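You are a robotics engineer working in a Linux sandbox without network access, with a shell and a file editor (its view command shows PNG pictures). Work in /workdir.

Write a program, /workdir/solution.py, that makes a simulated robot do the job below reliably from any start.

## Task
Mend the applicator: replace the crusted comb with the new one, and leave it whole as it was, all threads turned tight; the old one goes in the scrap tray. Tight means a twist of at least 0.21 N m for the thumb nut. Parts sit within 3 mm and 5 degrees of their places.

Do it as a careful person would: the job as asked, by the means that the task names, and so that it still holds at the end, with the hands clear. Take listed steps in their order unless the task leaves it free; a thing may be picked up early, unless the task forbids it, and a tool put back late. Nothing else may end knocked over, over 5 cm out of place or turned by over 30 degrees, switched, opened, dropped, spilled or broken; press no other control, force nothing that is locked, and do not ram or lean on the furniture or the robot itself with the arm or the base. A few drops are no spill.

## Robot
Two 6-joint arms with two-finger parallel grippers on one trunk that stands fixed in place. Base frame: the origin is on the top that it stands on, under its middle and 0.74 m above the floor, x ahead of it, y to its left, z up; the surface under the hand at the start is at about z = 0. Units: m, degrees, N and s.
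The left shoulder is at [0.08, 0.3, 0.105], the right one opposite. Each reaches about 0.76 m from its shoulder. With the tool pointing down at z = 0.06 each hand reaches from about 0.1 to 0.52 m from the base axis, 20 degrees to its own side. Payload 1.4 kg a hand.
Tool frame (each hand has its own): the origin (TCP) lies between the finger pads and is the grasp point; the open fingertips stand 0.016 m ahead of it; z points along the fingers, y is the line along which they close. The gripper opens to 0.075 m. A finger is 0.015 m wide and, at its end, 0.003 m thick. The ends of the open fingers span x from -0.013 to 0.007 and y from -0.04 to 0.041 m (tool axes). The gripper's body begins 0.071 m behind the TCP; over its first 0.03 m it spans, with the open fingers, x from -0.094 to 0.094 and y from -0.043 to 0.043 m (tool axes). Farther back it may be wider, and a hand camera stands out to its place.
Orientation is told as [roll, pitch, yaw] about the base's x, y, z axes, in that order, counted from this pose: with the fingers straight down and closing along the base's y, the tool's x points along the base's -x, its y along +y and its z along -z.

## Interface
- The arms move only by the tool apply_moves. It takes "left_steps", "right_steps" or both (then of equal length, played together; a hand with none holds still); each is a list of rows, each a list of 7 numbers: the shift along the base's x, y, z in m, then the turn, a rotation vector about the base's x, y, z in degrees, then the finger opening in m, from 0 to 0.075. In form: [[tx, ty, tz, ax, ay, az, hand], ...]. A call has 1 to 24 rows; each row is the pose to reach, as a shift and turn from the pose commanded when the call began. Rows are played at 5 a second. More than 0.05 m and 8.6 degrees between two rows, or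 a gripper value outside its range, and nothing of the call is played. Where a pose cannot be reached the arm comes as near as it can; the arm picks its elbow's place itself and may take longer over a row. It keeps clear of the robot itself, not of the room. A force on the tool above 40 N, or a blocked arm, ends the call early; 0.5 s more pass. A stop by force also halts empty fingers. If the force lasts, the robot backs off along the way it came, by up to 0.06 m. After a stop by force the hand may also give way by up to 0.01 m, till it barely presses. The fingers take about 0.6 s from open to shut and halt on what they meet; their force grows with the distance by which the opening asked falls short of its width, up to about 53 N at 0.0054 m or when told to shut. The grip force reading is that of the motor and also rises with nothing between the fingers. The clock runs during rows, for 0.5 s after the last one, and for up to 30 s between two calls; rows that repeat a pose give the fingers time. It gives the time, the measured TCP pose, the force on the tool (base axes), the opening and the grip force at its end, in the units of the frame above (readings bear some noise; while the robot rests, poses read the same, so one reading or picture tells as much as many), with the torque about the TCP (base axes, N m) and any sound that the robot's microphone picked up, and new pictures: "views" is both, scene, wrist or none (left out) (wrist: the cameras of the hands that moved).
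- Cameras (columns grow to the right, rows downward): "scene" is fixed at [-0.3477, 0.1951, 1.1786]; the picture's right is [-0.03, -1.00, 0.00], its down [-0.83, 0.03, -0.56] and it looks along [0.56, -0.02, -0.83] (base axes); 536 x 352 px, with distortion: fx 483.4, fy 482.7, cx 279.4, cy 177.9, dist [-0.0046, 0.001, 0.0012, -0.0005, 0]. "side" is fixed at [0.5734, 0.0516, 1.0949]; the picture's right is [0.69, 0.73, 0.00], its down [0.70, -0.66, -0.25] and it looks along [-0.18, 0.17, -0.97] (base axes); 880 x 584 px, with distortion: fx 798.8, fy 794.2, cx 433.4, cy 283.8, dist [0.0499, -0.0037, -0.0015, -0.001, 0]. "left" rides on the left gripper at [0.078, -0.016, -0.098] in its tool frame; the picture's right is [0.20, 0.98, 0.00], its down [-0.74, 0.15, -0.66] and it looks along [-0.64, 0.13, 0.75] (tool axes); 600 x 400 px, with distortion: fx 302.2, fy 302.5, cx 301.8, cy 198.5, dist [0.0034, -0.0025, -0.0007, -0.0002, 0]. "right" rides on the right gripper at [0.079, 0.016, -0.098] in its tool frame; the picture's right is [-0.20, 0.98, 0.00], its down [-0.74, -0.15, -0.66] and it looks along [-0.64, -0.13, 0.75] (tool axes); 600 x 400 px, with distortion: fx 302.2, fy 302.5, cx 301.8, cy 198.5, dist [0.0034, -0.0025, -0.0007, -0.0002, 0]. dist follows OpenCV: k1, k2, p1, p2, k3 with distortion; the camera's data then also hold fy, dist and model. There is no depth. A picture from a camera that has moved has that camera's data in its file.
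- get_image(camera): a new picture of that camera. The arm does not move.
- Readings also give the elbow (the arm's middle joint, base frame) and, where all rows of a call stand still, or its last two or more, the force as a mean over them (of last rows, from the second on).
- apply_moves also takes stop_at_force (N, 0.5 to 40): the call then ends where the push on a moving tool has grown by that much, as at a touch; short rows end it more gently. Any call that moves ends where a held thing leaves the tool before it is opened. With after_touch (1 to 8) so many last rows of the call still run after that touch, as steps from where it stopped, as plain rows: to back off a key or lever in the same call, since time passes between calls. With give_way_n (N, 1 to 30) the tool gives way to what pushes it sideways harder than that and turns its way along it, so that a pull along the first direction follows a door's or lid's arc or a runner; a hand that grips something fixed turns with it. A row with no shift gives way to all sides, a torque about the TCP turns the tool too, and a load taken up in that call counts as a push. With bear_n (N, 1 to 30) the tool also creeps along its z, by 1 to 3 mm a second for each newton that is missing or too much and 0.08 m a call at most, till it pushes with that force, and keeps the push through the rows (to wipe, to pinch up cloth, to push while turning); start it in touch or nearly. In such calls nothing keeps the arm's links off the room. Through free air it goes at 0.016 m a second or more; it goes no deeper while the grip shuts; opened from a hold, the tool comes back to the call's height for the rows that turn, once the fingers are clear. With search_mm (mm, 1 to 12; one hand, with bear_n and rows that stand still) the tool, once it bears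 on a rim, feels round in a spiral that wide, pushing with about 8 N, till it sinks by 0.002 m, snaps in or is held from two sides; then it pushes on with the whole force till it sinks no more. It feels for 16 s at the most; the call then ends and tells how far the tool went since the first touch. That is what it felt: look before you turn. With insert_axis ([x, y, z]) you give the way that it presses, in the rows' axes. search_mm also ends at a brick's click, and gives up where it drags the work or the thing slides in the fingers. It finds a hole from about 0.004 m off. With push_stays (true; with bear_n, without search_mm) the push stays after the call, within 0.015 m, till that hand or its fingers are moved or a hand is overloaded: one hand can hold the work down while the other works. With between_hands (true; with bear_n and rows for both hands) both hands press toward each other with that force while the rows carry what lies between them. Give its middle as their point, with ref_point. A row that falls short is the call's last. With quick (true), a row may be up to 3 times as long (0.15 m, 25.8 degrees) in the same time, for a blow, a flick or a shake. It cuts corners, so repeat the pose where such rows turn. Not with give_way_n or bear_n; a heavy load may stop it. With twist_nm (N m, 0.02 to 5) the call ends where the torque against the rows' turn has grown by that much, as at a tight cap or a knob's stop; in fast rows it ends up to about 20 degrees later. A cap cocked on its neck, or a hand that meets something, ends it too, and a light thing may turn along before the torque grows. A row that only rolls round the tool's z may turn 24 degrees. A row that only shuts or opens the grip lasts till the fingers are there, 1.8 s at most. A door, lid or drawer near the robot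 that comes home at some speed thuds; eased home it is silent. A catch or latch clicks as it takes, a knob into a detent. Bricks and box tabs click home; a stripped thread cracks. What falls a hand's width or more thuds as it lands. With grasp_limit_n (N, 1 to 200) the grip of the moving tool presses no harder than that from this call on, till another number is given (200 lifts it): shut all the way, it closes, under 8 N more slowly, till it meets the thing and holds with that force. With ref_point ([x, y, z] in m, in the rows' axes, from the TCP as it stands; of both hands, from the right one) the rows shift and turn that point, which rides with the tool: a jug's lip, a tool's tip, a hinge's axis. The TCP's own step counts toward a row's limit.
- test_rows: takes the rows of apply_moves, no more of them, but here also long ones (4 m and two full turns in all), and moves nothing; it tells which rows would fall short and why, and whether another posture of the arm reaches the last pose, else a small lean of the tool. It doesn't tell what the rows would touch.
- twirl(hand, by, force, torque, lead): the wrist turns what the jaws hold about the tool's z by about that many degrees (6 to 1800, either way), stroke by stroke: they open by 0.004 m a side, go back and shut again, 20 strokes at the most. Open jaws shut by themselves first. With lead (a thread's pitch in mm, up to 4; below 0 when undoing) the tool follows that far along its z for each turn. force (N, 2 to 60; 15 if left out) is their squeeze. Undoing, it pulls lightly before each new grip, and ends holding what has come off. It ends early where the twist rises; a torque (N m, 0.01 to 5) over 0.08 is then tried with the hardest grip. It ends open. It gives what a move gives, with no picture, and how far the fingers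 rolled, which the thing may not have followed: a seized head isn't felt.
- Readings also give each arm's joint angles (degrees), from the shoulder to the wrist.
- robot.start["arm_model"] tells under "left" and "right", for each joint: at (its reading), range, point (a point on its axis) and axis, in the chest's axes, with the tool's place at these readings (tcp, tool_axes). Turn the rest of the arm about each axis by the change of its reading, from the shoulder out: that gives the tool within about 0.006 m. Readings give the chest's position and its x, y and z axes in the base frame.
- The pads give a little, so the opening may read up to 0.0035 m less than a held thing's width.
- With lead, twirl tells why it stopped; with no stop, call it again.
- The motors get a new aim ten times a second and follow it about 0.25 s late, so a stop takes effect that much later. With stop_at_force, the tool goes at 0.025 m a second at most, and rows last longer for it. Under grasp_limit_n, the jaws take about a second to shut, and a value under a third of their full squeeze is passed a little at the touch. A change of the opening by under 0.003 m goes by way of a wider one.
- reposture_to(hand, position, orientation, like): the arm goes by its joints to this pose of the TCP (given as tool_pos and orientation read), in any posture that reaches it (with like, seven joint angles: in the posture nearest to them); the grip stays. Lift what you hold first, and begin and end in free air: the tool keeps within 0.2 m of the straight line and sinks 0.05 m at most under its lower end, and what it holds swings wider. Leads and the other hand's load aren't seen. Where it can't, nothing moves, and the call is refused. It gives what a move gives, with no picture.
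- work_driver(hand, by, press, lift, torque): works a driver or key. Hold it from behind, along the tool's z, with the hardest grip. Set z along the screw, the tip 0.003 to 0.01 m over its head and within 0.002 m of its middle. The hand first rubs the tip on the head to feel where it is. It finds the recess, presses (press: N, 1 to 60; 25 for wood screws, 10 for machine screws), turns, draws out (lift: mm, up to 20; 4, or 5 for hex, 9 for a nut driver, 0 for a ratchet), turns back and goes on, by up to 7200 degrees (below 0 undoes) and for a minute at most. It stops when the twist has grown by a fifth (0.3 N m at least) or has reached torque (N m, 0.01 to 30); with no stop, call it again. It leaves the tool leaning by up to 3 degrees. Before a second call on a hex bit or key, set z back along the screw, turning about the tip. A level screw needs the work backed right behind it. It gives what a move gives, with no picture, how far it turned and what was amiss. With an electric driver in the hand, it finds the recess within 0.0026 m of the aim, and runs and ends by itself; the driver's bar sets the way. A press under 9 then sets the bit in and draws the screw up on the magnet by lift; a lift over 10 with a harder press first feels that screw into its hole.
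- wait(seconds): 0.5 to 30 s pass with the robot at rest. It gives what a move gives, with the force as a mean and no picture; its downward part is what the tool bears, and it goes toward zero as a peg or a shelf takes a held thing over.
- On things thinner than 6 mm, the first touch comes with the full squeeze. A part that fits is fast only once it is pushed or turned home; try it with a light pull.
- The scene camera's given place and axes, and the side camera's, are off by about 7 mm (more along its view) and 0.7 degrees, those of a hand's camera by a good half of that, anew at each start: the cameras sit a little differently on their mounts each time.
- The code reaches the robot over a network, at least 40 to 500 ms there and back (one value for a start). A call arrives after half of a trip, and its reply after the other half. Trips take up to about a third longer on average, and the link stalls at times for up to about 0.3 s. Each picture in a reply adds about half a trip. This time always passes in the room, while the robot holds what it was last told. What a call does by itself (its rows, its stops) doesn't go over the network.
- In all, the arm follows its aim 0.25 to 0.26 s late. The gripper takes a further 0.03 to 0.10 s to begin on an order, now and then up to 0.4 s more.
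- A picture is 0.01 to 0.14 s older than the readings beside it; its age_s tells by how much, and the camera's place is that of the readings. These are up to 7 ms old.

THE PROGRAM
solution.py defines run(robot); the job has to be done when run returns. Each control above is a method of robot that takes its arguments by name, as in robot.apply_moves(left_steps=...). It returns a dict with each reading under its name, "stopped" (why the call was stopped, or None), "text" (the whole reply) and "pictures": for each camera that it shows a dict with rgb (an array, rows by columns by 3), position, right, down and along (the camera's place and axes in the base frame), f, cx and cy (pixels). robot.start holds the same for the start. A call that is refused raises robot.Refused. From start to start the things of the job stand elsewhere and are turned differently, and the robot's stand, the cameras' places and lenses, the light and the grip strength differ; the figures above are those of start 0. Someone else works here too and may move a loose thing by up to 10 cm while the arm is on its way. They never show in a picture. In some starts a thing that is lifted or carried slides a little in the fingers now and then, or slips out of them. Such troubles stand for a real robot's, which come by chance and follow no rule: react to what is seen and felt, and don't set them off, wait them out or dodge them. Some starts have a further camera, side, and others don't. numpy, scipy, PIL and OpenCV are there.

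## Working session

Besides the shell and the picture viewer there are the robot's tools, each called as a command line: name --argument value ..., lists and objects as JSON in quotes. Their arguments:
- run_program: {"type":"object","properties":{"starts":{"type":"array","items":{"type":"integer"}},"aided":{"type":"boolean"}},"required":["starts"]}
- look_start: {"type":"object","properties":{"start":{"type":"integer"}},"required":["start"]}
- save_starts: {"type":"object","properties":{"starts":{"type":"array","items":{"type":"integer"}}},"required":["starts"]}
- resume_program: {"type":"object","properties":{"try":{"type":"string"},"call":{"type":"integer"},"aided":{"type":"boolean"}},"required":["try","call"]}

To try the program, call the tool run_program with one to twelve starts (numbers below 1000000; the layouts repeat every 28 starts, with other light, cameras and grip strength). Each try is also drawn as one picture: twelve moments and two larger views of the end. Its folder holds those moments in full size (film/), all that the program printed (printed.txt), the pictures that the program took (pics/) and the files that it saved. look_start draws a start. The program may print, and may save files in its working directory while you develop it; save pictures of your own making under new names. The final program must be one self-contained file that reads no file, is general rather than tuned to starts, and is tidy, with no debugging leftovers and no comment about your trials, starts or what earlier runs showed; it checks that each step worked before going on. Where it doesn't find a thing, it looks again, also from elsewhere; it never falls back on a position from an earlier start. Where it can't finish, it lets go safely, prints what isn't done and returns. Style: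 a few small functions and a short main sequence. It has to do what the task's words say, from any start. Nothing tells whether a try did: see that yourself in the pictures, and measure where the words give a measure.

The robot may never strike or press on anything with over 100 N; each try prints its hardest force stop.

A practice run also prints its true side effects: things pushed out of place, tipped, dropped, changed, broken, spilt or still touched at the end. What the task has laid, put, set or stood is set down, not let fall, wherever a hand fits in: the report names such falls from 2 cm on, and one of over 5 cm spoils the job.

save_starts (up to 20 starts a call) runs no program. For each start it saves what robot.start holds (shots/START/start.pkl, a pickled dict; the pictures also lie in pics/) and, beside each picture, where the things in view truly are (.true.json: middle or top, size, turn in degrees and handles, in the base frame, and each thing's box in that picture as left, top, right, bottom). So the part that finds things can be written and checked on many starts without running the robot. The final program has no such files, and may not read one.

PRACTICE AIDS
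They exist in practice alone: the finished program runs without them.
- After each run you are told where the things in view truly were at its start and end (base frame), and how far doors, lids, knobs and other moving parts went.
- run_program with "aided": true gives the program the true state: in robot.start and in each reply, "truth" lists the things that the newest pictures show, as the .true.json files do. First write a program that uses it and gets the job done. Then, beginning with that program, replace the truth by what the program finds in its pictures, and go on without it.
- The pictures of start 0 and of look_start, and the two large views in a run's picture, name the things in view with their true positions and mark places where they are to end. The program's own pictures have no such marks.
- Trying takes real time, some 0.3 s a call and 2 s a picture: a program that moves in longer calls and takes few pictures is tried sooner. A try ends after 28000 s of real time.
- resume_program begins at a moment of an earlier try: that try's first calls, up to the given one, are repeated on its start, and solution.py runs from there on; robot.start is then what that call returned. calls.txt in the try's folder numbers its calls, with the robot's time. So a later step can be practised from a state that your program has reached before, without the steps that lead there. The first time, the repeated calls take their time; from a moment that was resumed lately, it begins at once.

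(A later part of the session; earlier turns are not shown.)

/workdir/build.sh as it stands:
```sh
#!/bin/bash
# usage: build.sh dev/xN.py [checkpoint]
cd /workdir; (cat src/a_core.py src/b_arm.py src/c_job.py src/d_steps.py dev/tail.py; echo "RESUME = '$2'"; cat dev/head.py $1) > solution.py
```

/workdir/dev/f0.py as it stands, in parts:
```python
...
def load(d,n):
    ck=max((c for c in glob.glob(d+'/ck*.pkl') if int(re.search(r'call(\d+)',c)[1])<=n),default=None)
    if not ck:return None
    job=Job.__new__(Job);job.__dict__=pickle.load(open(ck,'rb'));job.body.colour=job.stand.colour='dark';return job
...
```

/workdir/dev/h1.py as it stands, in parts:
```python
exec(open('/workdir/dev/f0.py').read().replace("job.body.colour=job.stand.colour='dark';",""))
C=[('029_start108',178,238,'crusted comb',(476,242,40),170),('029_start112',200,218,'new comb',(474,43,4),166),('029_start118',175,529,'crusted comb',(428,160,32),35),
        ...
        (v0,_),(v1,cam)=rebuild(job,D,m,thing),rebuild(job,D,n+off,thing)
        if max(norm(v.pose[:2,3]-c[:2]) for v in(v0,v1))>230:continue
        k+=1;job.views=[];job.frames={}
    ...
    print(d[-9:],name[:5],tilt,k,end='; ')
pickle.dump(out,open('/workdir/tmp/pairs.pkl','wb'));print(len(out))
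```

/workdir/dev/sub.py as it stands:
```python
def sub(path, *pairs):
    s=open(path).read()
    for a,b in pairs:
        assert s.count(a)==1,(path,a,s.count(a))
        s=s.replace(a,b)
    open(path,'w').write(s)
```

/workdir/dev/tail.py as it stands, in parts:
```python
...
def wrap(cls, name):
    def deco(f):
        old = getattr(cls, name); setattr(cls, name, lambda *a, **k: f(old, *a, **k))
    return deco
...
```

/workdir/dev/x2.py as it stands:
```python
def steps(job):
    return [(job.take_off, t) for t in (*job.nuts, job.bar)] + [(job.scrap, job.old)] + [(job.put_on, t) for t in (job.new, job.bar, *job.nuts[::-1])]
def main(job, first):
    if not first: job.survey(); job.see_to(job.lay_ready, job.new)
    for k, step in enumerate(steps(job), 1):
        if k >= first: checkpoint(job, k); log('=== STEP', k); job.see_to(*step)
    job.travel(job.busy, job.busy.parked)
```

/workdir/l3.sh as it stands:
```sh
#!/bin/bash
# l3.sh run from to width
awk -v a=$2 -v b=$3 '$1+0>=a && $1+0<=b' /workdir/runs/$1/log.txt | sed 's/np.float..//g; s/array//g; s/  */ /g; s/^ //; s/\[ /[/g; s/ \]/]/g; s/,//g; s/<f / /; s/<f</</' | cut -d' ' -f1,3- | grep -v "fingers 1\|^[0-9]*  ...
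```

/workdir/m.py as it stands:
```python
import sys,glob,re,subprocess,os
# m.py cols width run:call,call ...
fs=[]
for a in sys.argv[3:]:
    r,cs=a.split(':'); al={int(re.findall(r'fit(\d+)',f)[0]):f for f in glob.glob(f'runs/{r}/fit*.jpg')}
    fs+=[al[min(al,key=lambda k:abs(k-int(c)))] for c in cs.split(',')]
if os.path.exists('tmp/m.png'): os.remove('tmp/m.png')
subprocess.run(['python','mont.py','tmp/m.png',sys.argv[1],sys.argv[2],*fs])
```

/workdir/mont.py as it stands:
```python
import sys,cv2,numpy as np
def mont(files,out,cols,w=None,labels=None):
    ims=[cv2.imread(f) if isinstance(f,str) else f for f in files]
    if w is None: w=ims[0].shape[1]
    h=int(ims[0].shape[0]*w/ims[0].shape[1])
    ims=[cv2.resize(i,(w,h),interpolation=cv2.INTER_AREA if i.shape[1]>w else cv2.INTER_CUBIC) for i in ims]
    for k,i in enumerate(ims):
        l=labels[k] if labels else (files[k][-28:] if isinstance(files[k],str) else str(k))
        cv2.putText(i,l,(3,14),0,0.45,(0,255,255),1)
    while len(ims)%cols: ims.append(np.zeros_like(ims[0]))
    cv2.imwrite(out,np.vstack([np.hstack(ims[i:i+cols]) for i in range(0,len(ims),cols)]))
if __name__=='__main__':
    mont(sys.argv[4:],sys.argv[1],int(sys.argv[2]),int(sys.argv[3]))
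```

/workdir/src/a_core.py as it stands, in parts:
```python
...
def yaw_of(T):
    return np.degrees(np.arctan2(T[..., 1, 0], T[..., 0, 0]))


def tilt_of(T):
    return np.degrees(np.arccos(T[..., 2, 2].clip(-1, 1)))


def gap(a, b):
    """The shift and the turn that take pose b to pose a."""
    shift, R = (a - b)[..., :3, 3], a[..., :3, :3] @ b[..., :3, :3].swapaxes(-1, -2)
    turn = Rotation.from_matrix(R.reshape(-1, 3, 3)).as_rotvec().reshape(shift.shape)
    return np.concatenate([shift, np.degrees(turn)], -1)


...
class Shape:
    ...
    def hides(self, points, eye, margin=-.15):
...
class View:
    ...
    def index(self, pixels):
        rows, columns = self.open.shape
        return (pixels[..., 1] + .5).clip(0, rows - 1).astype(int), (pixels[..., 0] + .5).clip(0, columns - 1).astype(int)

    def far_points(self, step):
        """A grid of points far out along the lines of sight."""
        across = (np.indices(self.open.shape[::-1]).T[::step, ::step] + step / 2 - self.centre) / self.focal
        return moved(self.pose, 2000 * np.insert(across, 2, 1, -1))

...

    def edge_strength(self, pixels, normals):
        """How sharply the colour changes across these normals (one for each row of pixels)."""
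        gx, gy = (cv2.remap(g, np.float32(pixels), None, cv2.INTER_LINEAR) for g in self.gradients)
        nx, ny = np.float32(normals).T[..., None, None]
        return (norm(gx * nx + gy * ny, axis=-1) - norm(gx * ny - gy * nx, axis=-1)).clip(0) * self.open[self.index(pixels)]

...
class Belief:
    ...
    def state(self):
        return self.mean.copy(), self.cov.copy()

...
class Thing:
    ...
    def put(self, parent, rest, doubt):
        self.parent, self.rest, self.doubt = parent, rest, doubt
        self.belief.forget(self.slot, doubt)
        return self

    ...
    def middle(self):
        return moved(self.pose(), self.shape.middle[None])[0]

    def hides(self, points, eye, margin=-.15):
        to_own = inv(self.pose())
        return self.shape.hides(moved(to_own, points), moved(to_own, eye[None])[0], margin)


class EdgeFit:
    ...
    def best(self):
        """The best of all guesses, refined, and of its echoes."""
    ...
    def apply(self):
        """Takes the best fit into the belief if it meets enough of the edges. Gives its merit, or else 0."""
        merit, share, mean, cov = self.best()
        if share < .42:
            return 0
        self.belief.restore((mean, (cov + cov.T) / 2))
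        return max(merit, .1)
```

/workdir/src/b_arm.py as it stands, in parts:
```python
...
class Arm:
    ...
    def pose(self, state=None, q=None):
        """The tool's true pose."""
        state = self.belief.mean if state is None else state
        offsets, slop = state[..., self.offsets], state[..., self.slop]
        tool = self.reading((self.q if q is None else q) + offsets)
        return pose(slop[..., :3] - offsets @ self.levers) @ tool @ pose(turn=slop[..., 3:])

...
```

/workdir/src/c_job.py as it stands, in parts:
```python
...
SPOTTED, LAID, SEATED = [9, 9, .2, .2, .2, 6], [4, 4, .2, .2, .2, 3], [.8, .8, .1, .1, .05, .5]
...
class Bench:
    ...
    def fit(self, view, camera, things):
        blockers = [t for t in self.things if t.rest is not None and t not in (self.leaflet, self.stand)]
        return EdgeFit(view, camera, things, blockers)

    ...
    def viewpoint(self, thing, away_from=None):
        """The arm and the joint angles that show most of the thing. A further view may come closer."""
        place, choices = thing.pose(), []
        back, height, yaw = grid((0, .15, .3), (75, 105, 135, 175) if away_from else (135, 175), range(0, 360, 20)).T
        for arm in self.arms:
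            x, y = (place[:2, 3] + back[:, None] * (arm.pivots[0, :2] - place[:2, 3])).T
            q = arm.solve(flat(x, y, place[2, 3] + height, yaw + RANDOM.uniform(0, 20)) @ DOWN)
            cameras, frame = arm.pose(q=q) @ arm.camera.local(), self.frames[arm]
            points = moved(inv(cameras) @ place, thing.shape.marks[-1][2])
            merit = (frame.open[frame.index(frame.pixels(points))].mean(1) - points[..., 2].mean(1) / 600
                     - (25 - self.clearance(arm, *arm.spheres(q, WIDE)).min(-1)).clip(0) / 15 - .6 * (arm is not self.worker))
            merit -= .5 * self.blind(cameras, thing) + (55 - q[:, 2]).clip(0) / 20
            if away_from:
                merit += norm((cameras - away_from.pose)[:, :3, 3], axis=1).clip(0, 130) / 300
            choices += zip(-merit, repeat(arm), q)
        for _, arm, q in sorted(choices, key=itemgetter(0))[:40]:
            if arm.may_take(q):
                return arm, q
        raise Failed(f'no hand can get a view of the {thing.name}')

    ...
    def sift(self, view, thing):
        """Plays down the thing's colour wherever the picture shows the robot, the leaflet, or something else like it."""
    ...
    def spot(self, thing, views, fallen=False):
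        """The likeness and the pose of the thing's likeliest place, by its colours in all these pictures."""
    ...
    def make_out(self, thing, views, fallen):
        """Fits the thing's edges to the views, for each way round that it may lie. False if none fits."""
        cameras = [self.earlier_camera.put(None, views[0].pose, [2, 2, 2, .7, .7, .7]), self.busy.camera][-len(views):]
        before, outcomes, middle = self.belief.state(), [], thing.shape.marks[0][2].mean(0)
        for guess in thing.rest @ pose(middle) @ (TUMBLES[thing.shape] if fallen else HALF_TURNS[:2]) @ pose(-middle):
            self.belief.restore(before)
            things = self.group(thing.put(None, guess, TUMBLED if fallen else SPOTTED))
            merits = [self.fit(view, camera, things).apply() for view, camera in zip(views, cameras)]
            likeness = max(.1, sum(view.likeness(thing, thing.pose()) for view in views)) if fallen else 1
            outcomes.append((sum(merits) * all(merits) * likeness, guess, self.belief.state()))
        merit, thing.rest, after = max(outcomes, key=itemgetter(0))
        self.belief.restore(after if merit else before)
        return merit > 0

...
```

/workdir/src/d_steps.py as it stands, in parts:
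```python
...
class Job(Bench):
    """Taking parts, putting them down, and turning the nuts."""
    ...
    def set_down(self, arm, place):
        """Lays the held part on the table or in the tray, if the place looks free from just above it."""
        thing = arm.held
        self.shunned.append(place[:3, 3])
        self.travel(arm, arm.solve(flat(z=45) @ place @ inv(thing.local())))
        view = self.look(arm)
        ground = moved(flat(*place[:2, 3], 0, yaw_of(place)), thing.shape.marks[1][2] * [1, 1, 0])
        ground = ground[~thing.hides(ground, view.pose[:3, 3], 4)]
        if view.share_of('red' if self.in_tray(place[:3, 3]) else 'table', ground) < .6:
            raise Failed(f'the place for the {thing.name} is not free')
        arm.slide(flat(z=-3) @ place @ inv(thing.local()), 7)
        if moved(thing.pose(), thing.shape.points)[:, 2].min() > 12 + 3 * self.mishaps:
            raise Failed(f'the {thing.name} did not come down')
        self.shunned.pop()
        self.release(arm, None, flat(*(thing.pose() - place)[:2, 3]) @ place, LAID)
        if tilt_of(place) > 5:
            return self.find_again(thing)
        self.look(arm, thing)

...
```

```bash
cd /workdir && sed -i 's/| cut -c1-${4:-140}/| grep "^[0-9]" | cut -c1-${4:-140}/' l3.sh; ./l3.sh 031_start118 0 400 110 | grep -v "fit new\|travel<"
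```

```text
3 SPOT ('new comb' 1 (0.55) ([318.9 -16.1 10.7 13.4 -9.9 177.2]))
6 SPOT ('new comb' 2 (0.7) ([335.8 -18.2 -0.2 -2.4 4.2 -3.7]))
9 SPOT ('new comb' 2 (0.85) ([336.7 -18.7 -1.6 -3.8 1.  -3.4]))
9 FIND_AGAIN ('new comb' ([339.  -25.7 5.6]) 'tilt' (168.0) 2 [])
9 === STEP 5
25 r slide<reach_for 3 at [360.9 -71.8 24.5] err [1.1 0.4 4.2 0.2 0.1 0.2] F [-0.3 -2.3 3.5] Mz 0.08 w 16.9 0.
26 r grip<take 1 at [361.1 -71.2 24.6] err [1.3 1. 4.3 0.1 -0.1 -0.3] F [0.6 -0.4 2.6] Mz 0.04 w 8.9 50.0 j [3
27 r slide<take 7 at [358.9 -74.6 60.] err [-2.3 -3.5 -9.5 -1.1 1.1 -0.2] F [-1.0 -0.4 -2.7] Mz 0.01 w 8.9 50.
31 r slide<set_down 7 at [289.4 -171.6 101.7] err [1. 4.6 16. 1.8 1.8 -2.] F [2.2 -2.8 7.1] Mz 0.06 w 9.4 50.4
31 !! FAILED set_down the new comb did not come down
36 r slide<set_down 7 at [252.8 -187.9 102.] err [-2. 3. 16.8 1.5 3.2 -1.8] F [-0.1 -0.6 8.1] Mz 0.13 w 9.5 49
37 r grip<release<set_down 1 at [252.7 -186.9 101.6] err [-2. 4. 16.4 2.2 3.8 -2.2] F [-0.4 0.6 5.5] Mz 0.03 w
38 r release<set_down 5 at [260.7 -203.1 135.8] err [-1. -0.2 -4.4 0.3 0.5 0.1] F [2.2 -2.7 -1.4] Mz -0.02 w 1
42 SPOT ('new comb' 1 (0.81) ([270.8 -186.1 34.8 -74.  -25.7 29.8]))
45 SPOT ('new comb' 2 (0.69) ([269.4 -184.8 35.8 -70.4 -19.1 28.9]))
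48 SPOT ('new comb' 2 (0.73) ([268.9 -187.7 31.2 -72.  -20.  28.]))
48 FIND_AGAIN ('new comb' ([270.2 -183.  43.8]) 'tilt' (105.0) 2 [])
51 SPOT ('new comb' 1 (0.81) ([272.7 -187.2 32.8 1.3 -27.5 -151.5]))
54 SPOT ('new comb' 2 (0.78) ([273.3 -191.5 34.  -77.2 -23.6 28.5]))
57 SPOT ('new comb' 2 (0.78) ([272.8 -189.  34.7 -71.6 -16.4 27.4]))
57 FIND_AGAIN ('new comb' ([273.2 -187.  43.8]) 'tilt' (99.0) 2 [])
69 l slide<reach_for 3 at [249.2 -186.8 92.4] err [-0.2 0.7 -0.8 0.2 0. 0.1] F [0.3 -0.8 1.1] Mz -0.01 w 17.2 
70 l grip<take 1 at [249.5 -187. 92.7] err [0.1 0.5 -0.5 0. 0.1 0.1] F [-0.8 -1.0 0.7] Mz -0.03 w 9.5 50.0 j [
71 l slide<take 6 at [250.2 -185.3 127.7] err [0.8 1.6 -10. 1.3 0.6 0.1] F [1.5 -5.9 0.3] Mz 0.01 w 9.5 50.3 j
75 l slide<set_down 7 at [242.7 -130.3 83.8] err [2.6 -5.1 10.5 -1.5 -1.3 0.6] F [0.3 -3.0 5.4] Mz -0.1 w 9.5 
76 l grip<release<set_down 1 at [243.2 -130.2 85.] err [3.1 -5. 11.7 -1.6 -1.4 0.7] F [-0.1 -1.3 -0.4] Mz -0.0
77 l release<set_down 5 at [226.1 -126.4 120.5] err [-0.2 0.3 -6.3 0.6 0.3 0.5] F [0.8 0.1 -0.6] Mz 0.02 w 17.
80 SPOT ('new comb' 1 (0.93) ([240.5 -108.7 3.8 5.1 -3.8 -100.7]))
83 SPOT ('new comb' 2 (0.88) ([238.3 -110.4 9.6 5.9 -8.  -100.]))
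86 SPOT ('new comb' 2 (0.93) ([234.4 -115.9 10.5 9.7 -9.1 -102.1]))
86 FIND_AGAIN ('new comb' ([229.2 -106.5 10.9]) 'tilt' (167.0) 2 [])
98 l slide<reach_for 3 at [184. -118.2 25.8] err [-0.4 -0.4 3.6 -0.3 -0.1 0.2] F [-0.5 -2.0 3.3] Mz 0.02 w 17.
99 l grip<take 1 at [184.2 -117.6 25.8] err [-0.2 0.2 3.6 -0.1 -0.1 0.1] F [-0.6 1.2 3.2] Mz -0.02 w 9.1 49.8 
100 l slide<take 7 at [184.5 -115. 59.] err [0.3 2.6 -11.9 1.7 0.4 -0.] F [0.6 -2.8 -2.2] Mz 0.0 w 9.1 50.1 j 
104 l slide<set_down 7 at [317.9 -73.2 92.1] err [1. -0.3 8. -0.1 -1. -0.7] F [-0.6 -0.1 3.3] Mz 0.03 w 9.1 49
105 l grip<release<set_down 1 at [318. -73.3 92.1] err [1.1 -0.4 8. -0.1 -1.3 -0.8] F [-0.8 -0.9 2.5] Mz 0.04 
106 l release<set_down 5 at [302.4 -79.8 122.3] err [2.5 1.3 -6.6 0.6 0. -0.1] F [0.4 1.9 -0.5] Mz 0.04 w 16.9
109 SPOT ('new comb' 1 (0.56) ([313.8 -72.3 32.1 -56.3 35.6 -57.]))
112 SPOT ('new comb' 2 (0.55) ([331.8 -86.4 35.1 -56.4 -86.  86.5]))
115 SPOT ('new comb' 2 (0.72) ([327.3 -90.4 25.  -37.  25.7 -63.1]))
115 FIND_AGAIN ('new comb' ([330.6 -90.7 40.6]) 'tilt' (91.0) 2 [])
127 l slide<reach_for 3 at [313.3 -76.3 90.9] err [1. 0.1 1.1 -0.2 0.1 -0.] F [3.6 -4.1 2.4] Mz 0.0 w 17.2 0.1
128 l grip<take 1 at [312.9 -76.2 90.4] err [0.6 0.1 0.6 -0.1 0.1 -0.1] F [2.1 -2.8 2.0] Mz 0.0 w 9.4 49.4 j [
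129 l slide<take 6 at [314. -74.1 124.8] err [1.2 2.1 -10.7 1.3 0.6 0.3] F [3.0 -4.1 0.5] Mz 0.0 w 9.4 50.7 j 
133 l slide<set_down 7 at [272.9 -53.3 64.8] err [2.9 -1.1 7.1 -1.3 -0.5 0.3] F [0.9 0.0 3.1] Mz 0.0 w 9.4 49.
134 l grip<release<set_down 1 at [272.2 -52.4 60.7] err [2.2 -0.2 3. -0.9 -0.3 0.3] F [-1.5 0.5 0.7] Mz 0.01 w
135 l release<set_down 5 at [267.6 -37.9 98.8] err [1.7 0. -5.3 0.4 0.1 0.1] F [0.1 1.0 -1.8] Mz 0.01 w 17.0 0
138 SPOT ('new comb' 1 (0.99) ([266.  -88.8 3.9 1.1 -6.3 -156.]))
141 SPOT ('new comb' 2 (0.89) ([263.1 -86.  7.2 2.7 -19.5 -156.5]))
144 SPOT ('new comb' 2 (0.88) ([262.8 -86.9 7.2 3.1 -18.2 -156.1]))
144 FIND_AGAIN ('new comb' ([261.6 -81.1 11.]) 'tilt' (0.0) 0.2 [])
157 l grip<take 1 at [294.5 -107. 22.9] err [0.1 0. -1.1 0.2 0.1 -0.] F [-0.1 -0.4 -0.6] Mz 0.0 w 9.6 49.9 j [
158 l slide<take 6 at [295.2 -107.9 63.4] err [0.7 -0.9 -4.6 0.1 0.5 0.] F [-4.0 7.1 -3.2] Mz 0.02 w 9.6 50.1 
167 l slide<lower_on_studs 1 at [350.8 219.8 116.] err [0.4 -0.5 1.3 -0.2 0. 0.2] F [0.6 -0.4 -0.6] Mz 0.0 w 9
168 l slide<press<lower_on_studs 9 at [349.7 220.9 103.5] err [-0.6 0.7 5.8 -0.3 -0.1 0.3] F [1.3 -0.6 1.0] Mz
170 l slide<press<lower_on_studs 7 at [349.2 220.5 77.6] err [-0.9 0.4 4.8 -0.5 -0.3 0.2] F [1.1 -0.6 -0.9] Mz
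172 l grip<release<put_on 1 at [349.4 220.5 76.3] err [-1.3 0.4 3.8 -0.3 -0.4 0.2] F [1.0 -1.0 0.4] Mz 0.03 w 
173 l release<put_on 5 at [346.6 222. 126.6] err [-2.7 1.3 0.3 -0.2 -0.2 0.] F [1.3 -0.9 -0.8] Mz 0.0 w 23.7 0
```

```bash
cd /workdir && ./l3.sh 031_start118 58 76 135 | grep "fit new"; python m.py 4 450 031_start118:28,35,45,48,54,57,61,74
```

```text
62 fit new comb 1 n 292 merit 69 share 0.47 change [0.6 -1.7 -3.8 -0.7 0.5 -0.1] local [265.7 -176.3 41.5 -34.2 119.4 -102.] off [-0.2 
64 fit new comb 1 n 332 merit 97 share 0.53 change [-0.3 -0.1 0. -0.3 -0.4 0.2] local [265.7 -176.6 41.6 -33.7 118.9 -102.3] off [-0.2 
67 fit new comb 1 n 335 merit 103 share 0.55 change [-0.3 -0.1 -0.1 -0.1 -0.2 0.1] local [265.7 -176.8 41.8 -33.5 118.7 -102.4] off [-0
72 fit new comb 1 n 327 merit 94 share 0.53 change [-0.3 0.3 -0.1 0.3 -0. -0.] local [18.6 20. 47. 90.8 90.7 52.8] off [-0.2 -0.1 0.2 1
74 fit new comb 1 n 327 merit 84 share 0.50 change [-0.3 -0. 0.8 -0.2 -0.3 -0.2] local [18.3 20. 47.8 90.6 90.4 52.7] off [-0.2 -0.1 0.
```

View /workdir/tmp/m.png

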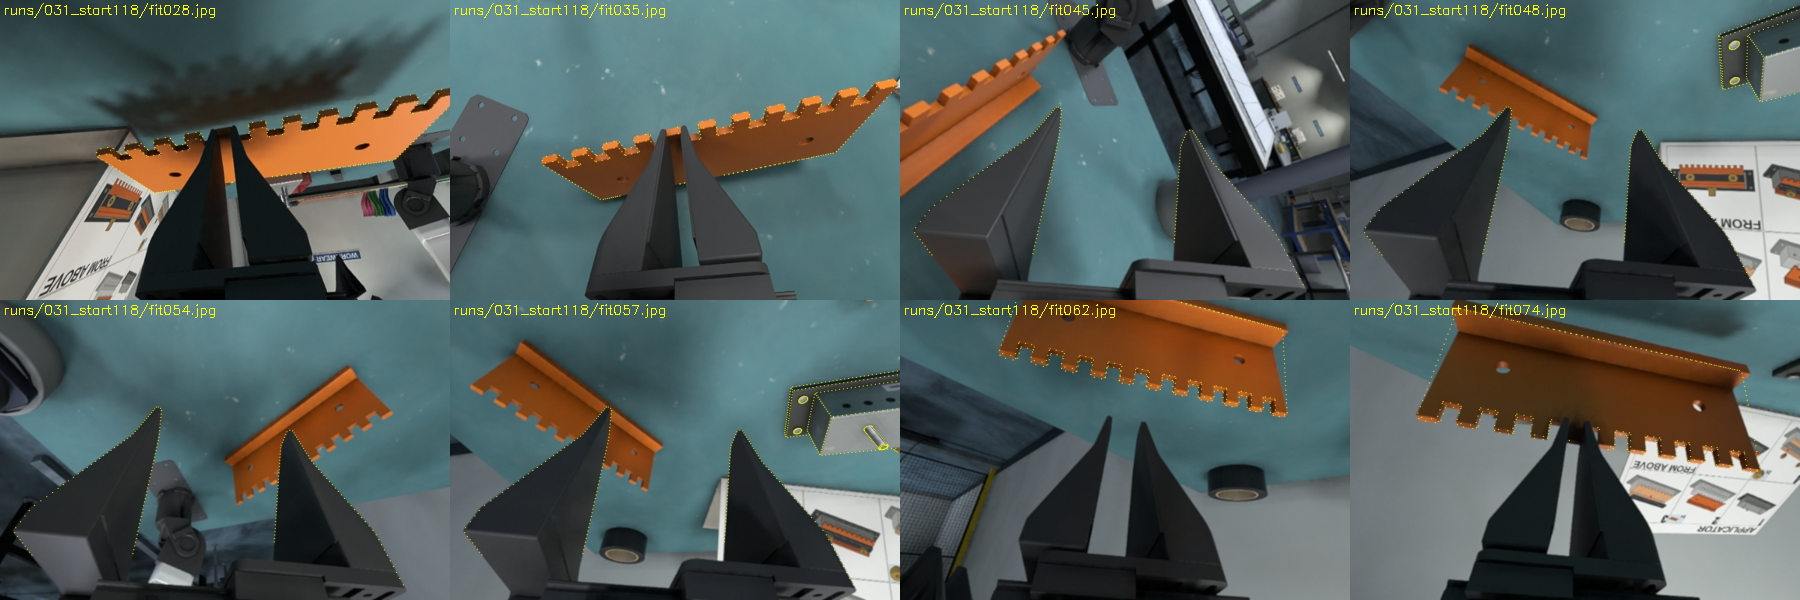

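```bash
cd /workdir && python - <<'E'
s=open('dev/h1.py').read()
a=s.index('C=[');b=s.index('out=[]')
s=s[:a]+"C=[('031_start118',48,48,'new comb',(270,-185,40),90),('031_start118',57,57,'new comb',(270,-185,40),90),('031_start118',115,115,'new comb',(330,-90,40),90)]\n"+s[b:]
s=s.replace("out=[]","out=pickle.load(open('/workdir/tmp/pairs.pkl','rb'))[:89]").replace("'030'","'031'")
open('dev/h3.py','w').write(s)
E
./build.sh dev/x2.py; python dev/h3.py; cat > dev/h4.py <<'E'
exec(open('/workdir/dev/f0.py').read())
D=pickle.load(open('/workdir/tmp/pairs.pkl','rb'))
@wrap(EdgeFit,'best')
def _(old,s):
    r=old(s)
    if r[2] is not None:print(f'{tilt_of(s.things[0].pose()):.0f}>{tilt_of(s.things[0].pose(r[2])):.0f}/{yaw_of(s.things[0].pose()):.0f} m{r[0]:.0f} s{r[1]:.2f}',end='; ')
    return r
for i in map(int,sys.argv[1:]):
    d,n,jd,thing,views,cam,c,tilt=pickle.loads(D[i]);job=Job.__new__(Job);job.__dict__=jd;job.busy=job.arms[cam=='right']
    job.sift(views[0],thing);l,T=job.spot(thing,views,True);print(l,gap(T,pose()));job.make_out(thing.put(None,T,SPOTTED),views,True);print('\n=>',thing.middle(),tilt_of(thing.pose()),yaw_of(thing.pose()))
E
python dev/h4.py 89 90
```

```text
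_start118 new c 90 0; _start118 new c 90 0; _start118 new c 90 1; 90
0.7155626300966185 [ 333.8  -86.7   39.8  -83.9 -123.9   45.7]
139>117/111 m15 s0.32; 139>100/111 m63 s0.49; 139>122/-69 m40 s0.40; 139>138/-69 m6 s0.26; 41>64/-69 m40 s0.40; 41>79/-69 m-53 s0.14; 41>42/111 m47 s0.37; 41>74/111 m26 s0.32; 169>149/111 m3 s0.27; 169>164/111 m61 s0.45; 169>161/-69 m47 s0.42; 169>166/-69 m35 s0.48; 11>18/-69 m-55 s0.15; 11>28/-69 m-10 s0.25; 11>39/111 m37 s0.36; 11>11/111 m-45 s0.12; 109>102/111 m31 s0.35; 109>100/111 m99 s0.55; 109>109/-69 m57 s0.48; 109>107/-65 m4 s0.28; 71>90/-69 m147 s0.68; 90>91/-66 m118 s0.58; 71>70/111 m109 s0.62; 70>71/114 m-12 s0.24; 
=> [328.5 -91.8  43.8] 90.73944666279252 -66.08953329140934Traceback (most recent call last):
  File "/workdir/dev/h4.py", line 9, in <module>
    d,n,jd,thing,views,cam,c,tilt=pickle.loads(D[i]);job=Job.__new__(Job);job.__dict__=jd;job.busy=job.arms[cam=='right']
                                               ~^^^
IndexError: list index out of range
```

```bash
cd /workdir && sed -i 's/>230:continue/>400:continue/' dev/h3.py; python dev/h3.py; python dev/h4.py 89 90
```

```text
_start118 new c 90 1; _start118 new c 90 1; _start118 new c 90 1; 92
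0.4637012190580983 [  91.2 -109.7   24.6  -21.9   -4.    40.9]
22>37/41 m-14 s0.25; 22>22/41 m-9 s0.01; 22>20/-139 m-14 s0.21; 22>22/-139 m-2 s0.00; 158>156/-139 m49 s0.42; 156>156/-139 m-12 s0.00; 158>132/41 m101 s0.60; 132>132/39 m-3 s0.01; 52>49/41 m6 s0.30; 52>52/41 m-7 s0.00; 52>53/-139 m50 s0.44; 53>53/-139 m-1 s0.00; 128>128/-139 m26 s0.36; 128>128/-139 m-3 s0.00; 128>132/41 m105 s0.60; 132>132/40 m-1 s0.01; 9>30/41 m-25 s0.22; 9>9/41 m-3 s0.00; 9>19/-139 m3 s0.27; 9>9/-139 m-3 s0.00; 171>159/-139 m37 s0.39; 171>170/-139 m-6 s0.00; 171>149/41 m26 s0.39; 171>171/41 m-1 s0.01; 
=> [  92.9 -110.5   37. ] 21.802088601860778 40.7256422522884
0.7483426717153796 [ 271.6 -190.8   37.9  -80.9  -22.7   26.1]
83>92/32 m109 s0.55; 92>91/31 m97 s0.52; 83>128/-148 m32 s0.45; 128>128/-148 m35 s0.44; 97>98/-148 m126 s0.65; 98>98/-150 m100 s0.58; 97>104/32 m10 s0.26; 97>104/32 m11 s0.26; 113>92/32 m106 s0.55; 92>92/31 m95 s0.52; 113>130/-148 m40 s0.45; 130>129/-148 m33 s0.42; 67>83/-148 m123 s0.67; 83>84/-149 m101 s0.60; 67>49/32 m135 s0.70; 49>49/32 m87 s0.59; 53>91/32 m103 s0.56; 91>91/31 m97 s0.52; 53>48/-148 m-5 s0.23; 53>59/-148 m-4 s0.24; 127>106/-148 m108 s0.59; 106>107/-149 m97 s0.55; 127>128/32 m19 s0.29; 127>128/32 m15 s0.28; 
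=> [ 271.9 -188.    44. ] 98.16251930330068 -149.85317211439124
```

```bash
cd /workdir && python - <<'E'
exec(open('dev/sub.py').read())
sub('src/a_core.py',
("""    def edge_strength(self""",'''    def contrast(self, thing):
        """How much more of the thing's colour there is just inside its outline than just outside: 1 at best."""
        inside = np.float32(thing.hides(self.far_points(2), self.pose[:3, 3]))
        rim = (inside - cv2.blur(inside, (9, 9))) * self.open[1::2, 1::2]
        return (rim * self.colours[thing.colour][1::2, 1::2]).sum() / (rim.clip(0).sum() + 1)

    def edge_strength(self'''))
sub('src/c_job.py',
("""            merits = [self.fit(view, camera, things).apply() for view, camera in zip(views, cameras)]
            likeness = max(.1, sum(view.likeness(thing, thing.pose()) for view in views)) if fallen else 1
            outcomes.append((sum(merits) * all(merits) * likeness, guess, self.belief.state()))
""","""            merits, contrast = [], .1
            for view, camera in zip(views, cameras):
                merits.append(self.fit(view, camera, things).apply())
                view.pose = camera.pose()
                contrast += max(0, view.contrast(thing)) if fallen and all(merits) else 0
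            outcomes.append((sum(merits) * all(merits) * contrast ** 3, guess, self.belief.state()))
"""),
("- .6 * (arm is not self.worker))","- .6 * (arm is not self.busy))"))
sub('src/d_steps.py',("> 12 + 3 * self.mishaps","> 16 + 3 * self.mishaps"))
E
./build.sh dev/x2.py; time python dev/h2.py . > tmp/h2.txt 2>&1 &
sleep 570; cat tmp/h2.txt
```

```text
(no output)
```

```bash
cd /workdir; cat tmp/h2.txt; ps aux | grep python | head; wc -l src/*.py
```

```text
agent    11872  0.0  0.0   4320  2608 ?        S    03:50   0:00 grep python
  439 src/a_core.py
  174 src/b_arm.py
  307 src/c_job.py
  359 src/d_steps.py
   20 src/e_main.py
 1299 total
```

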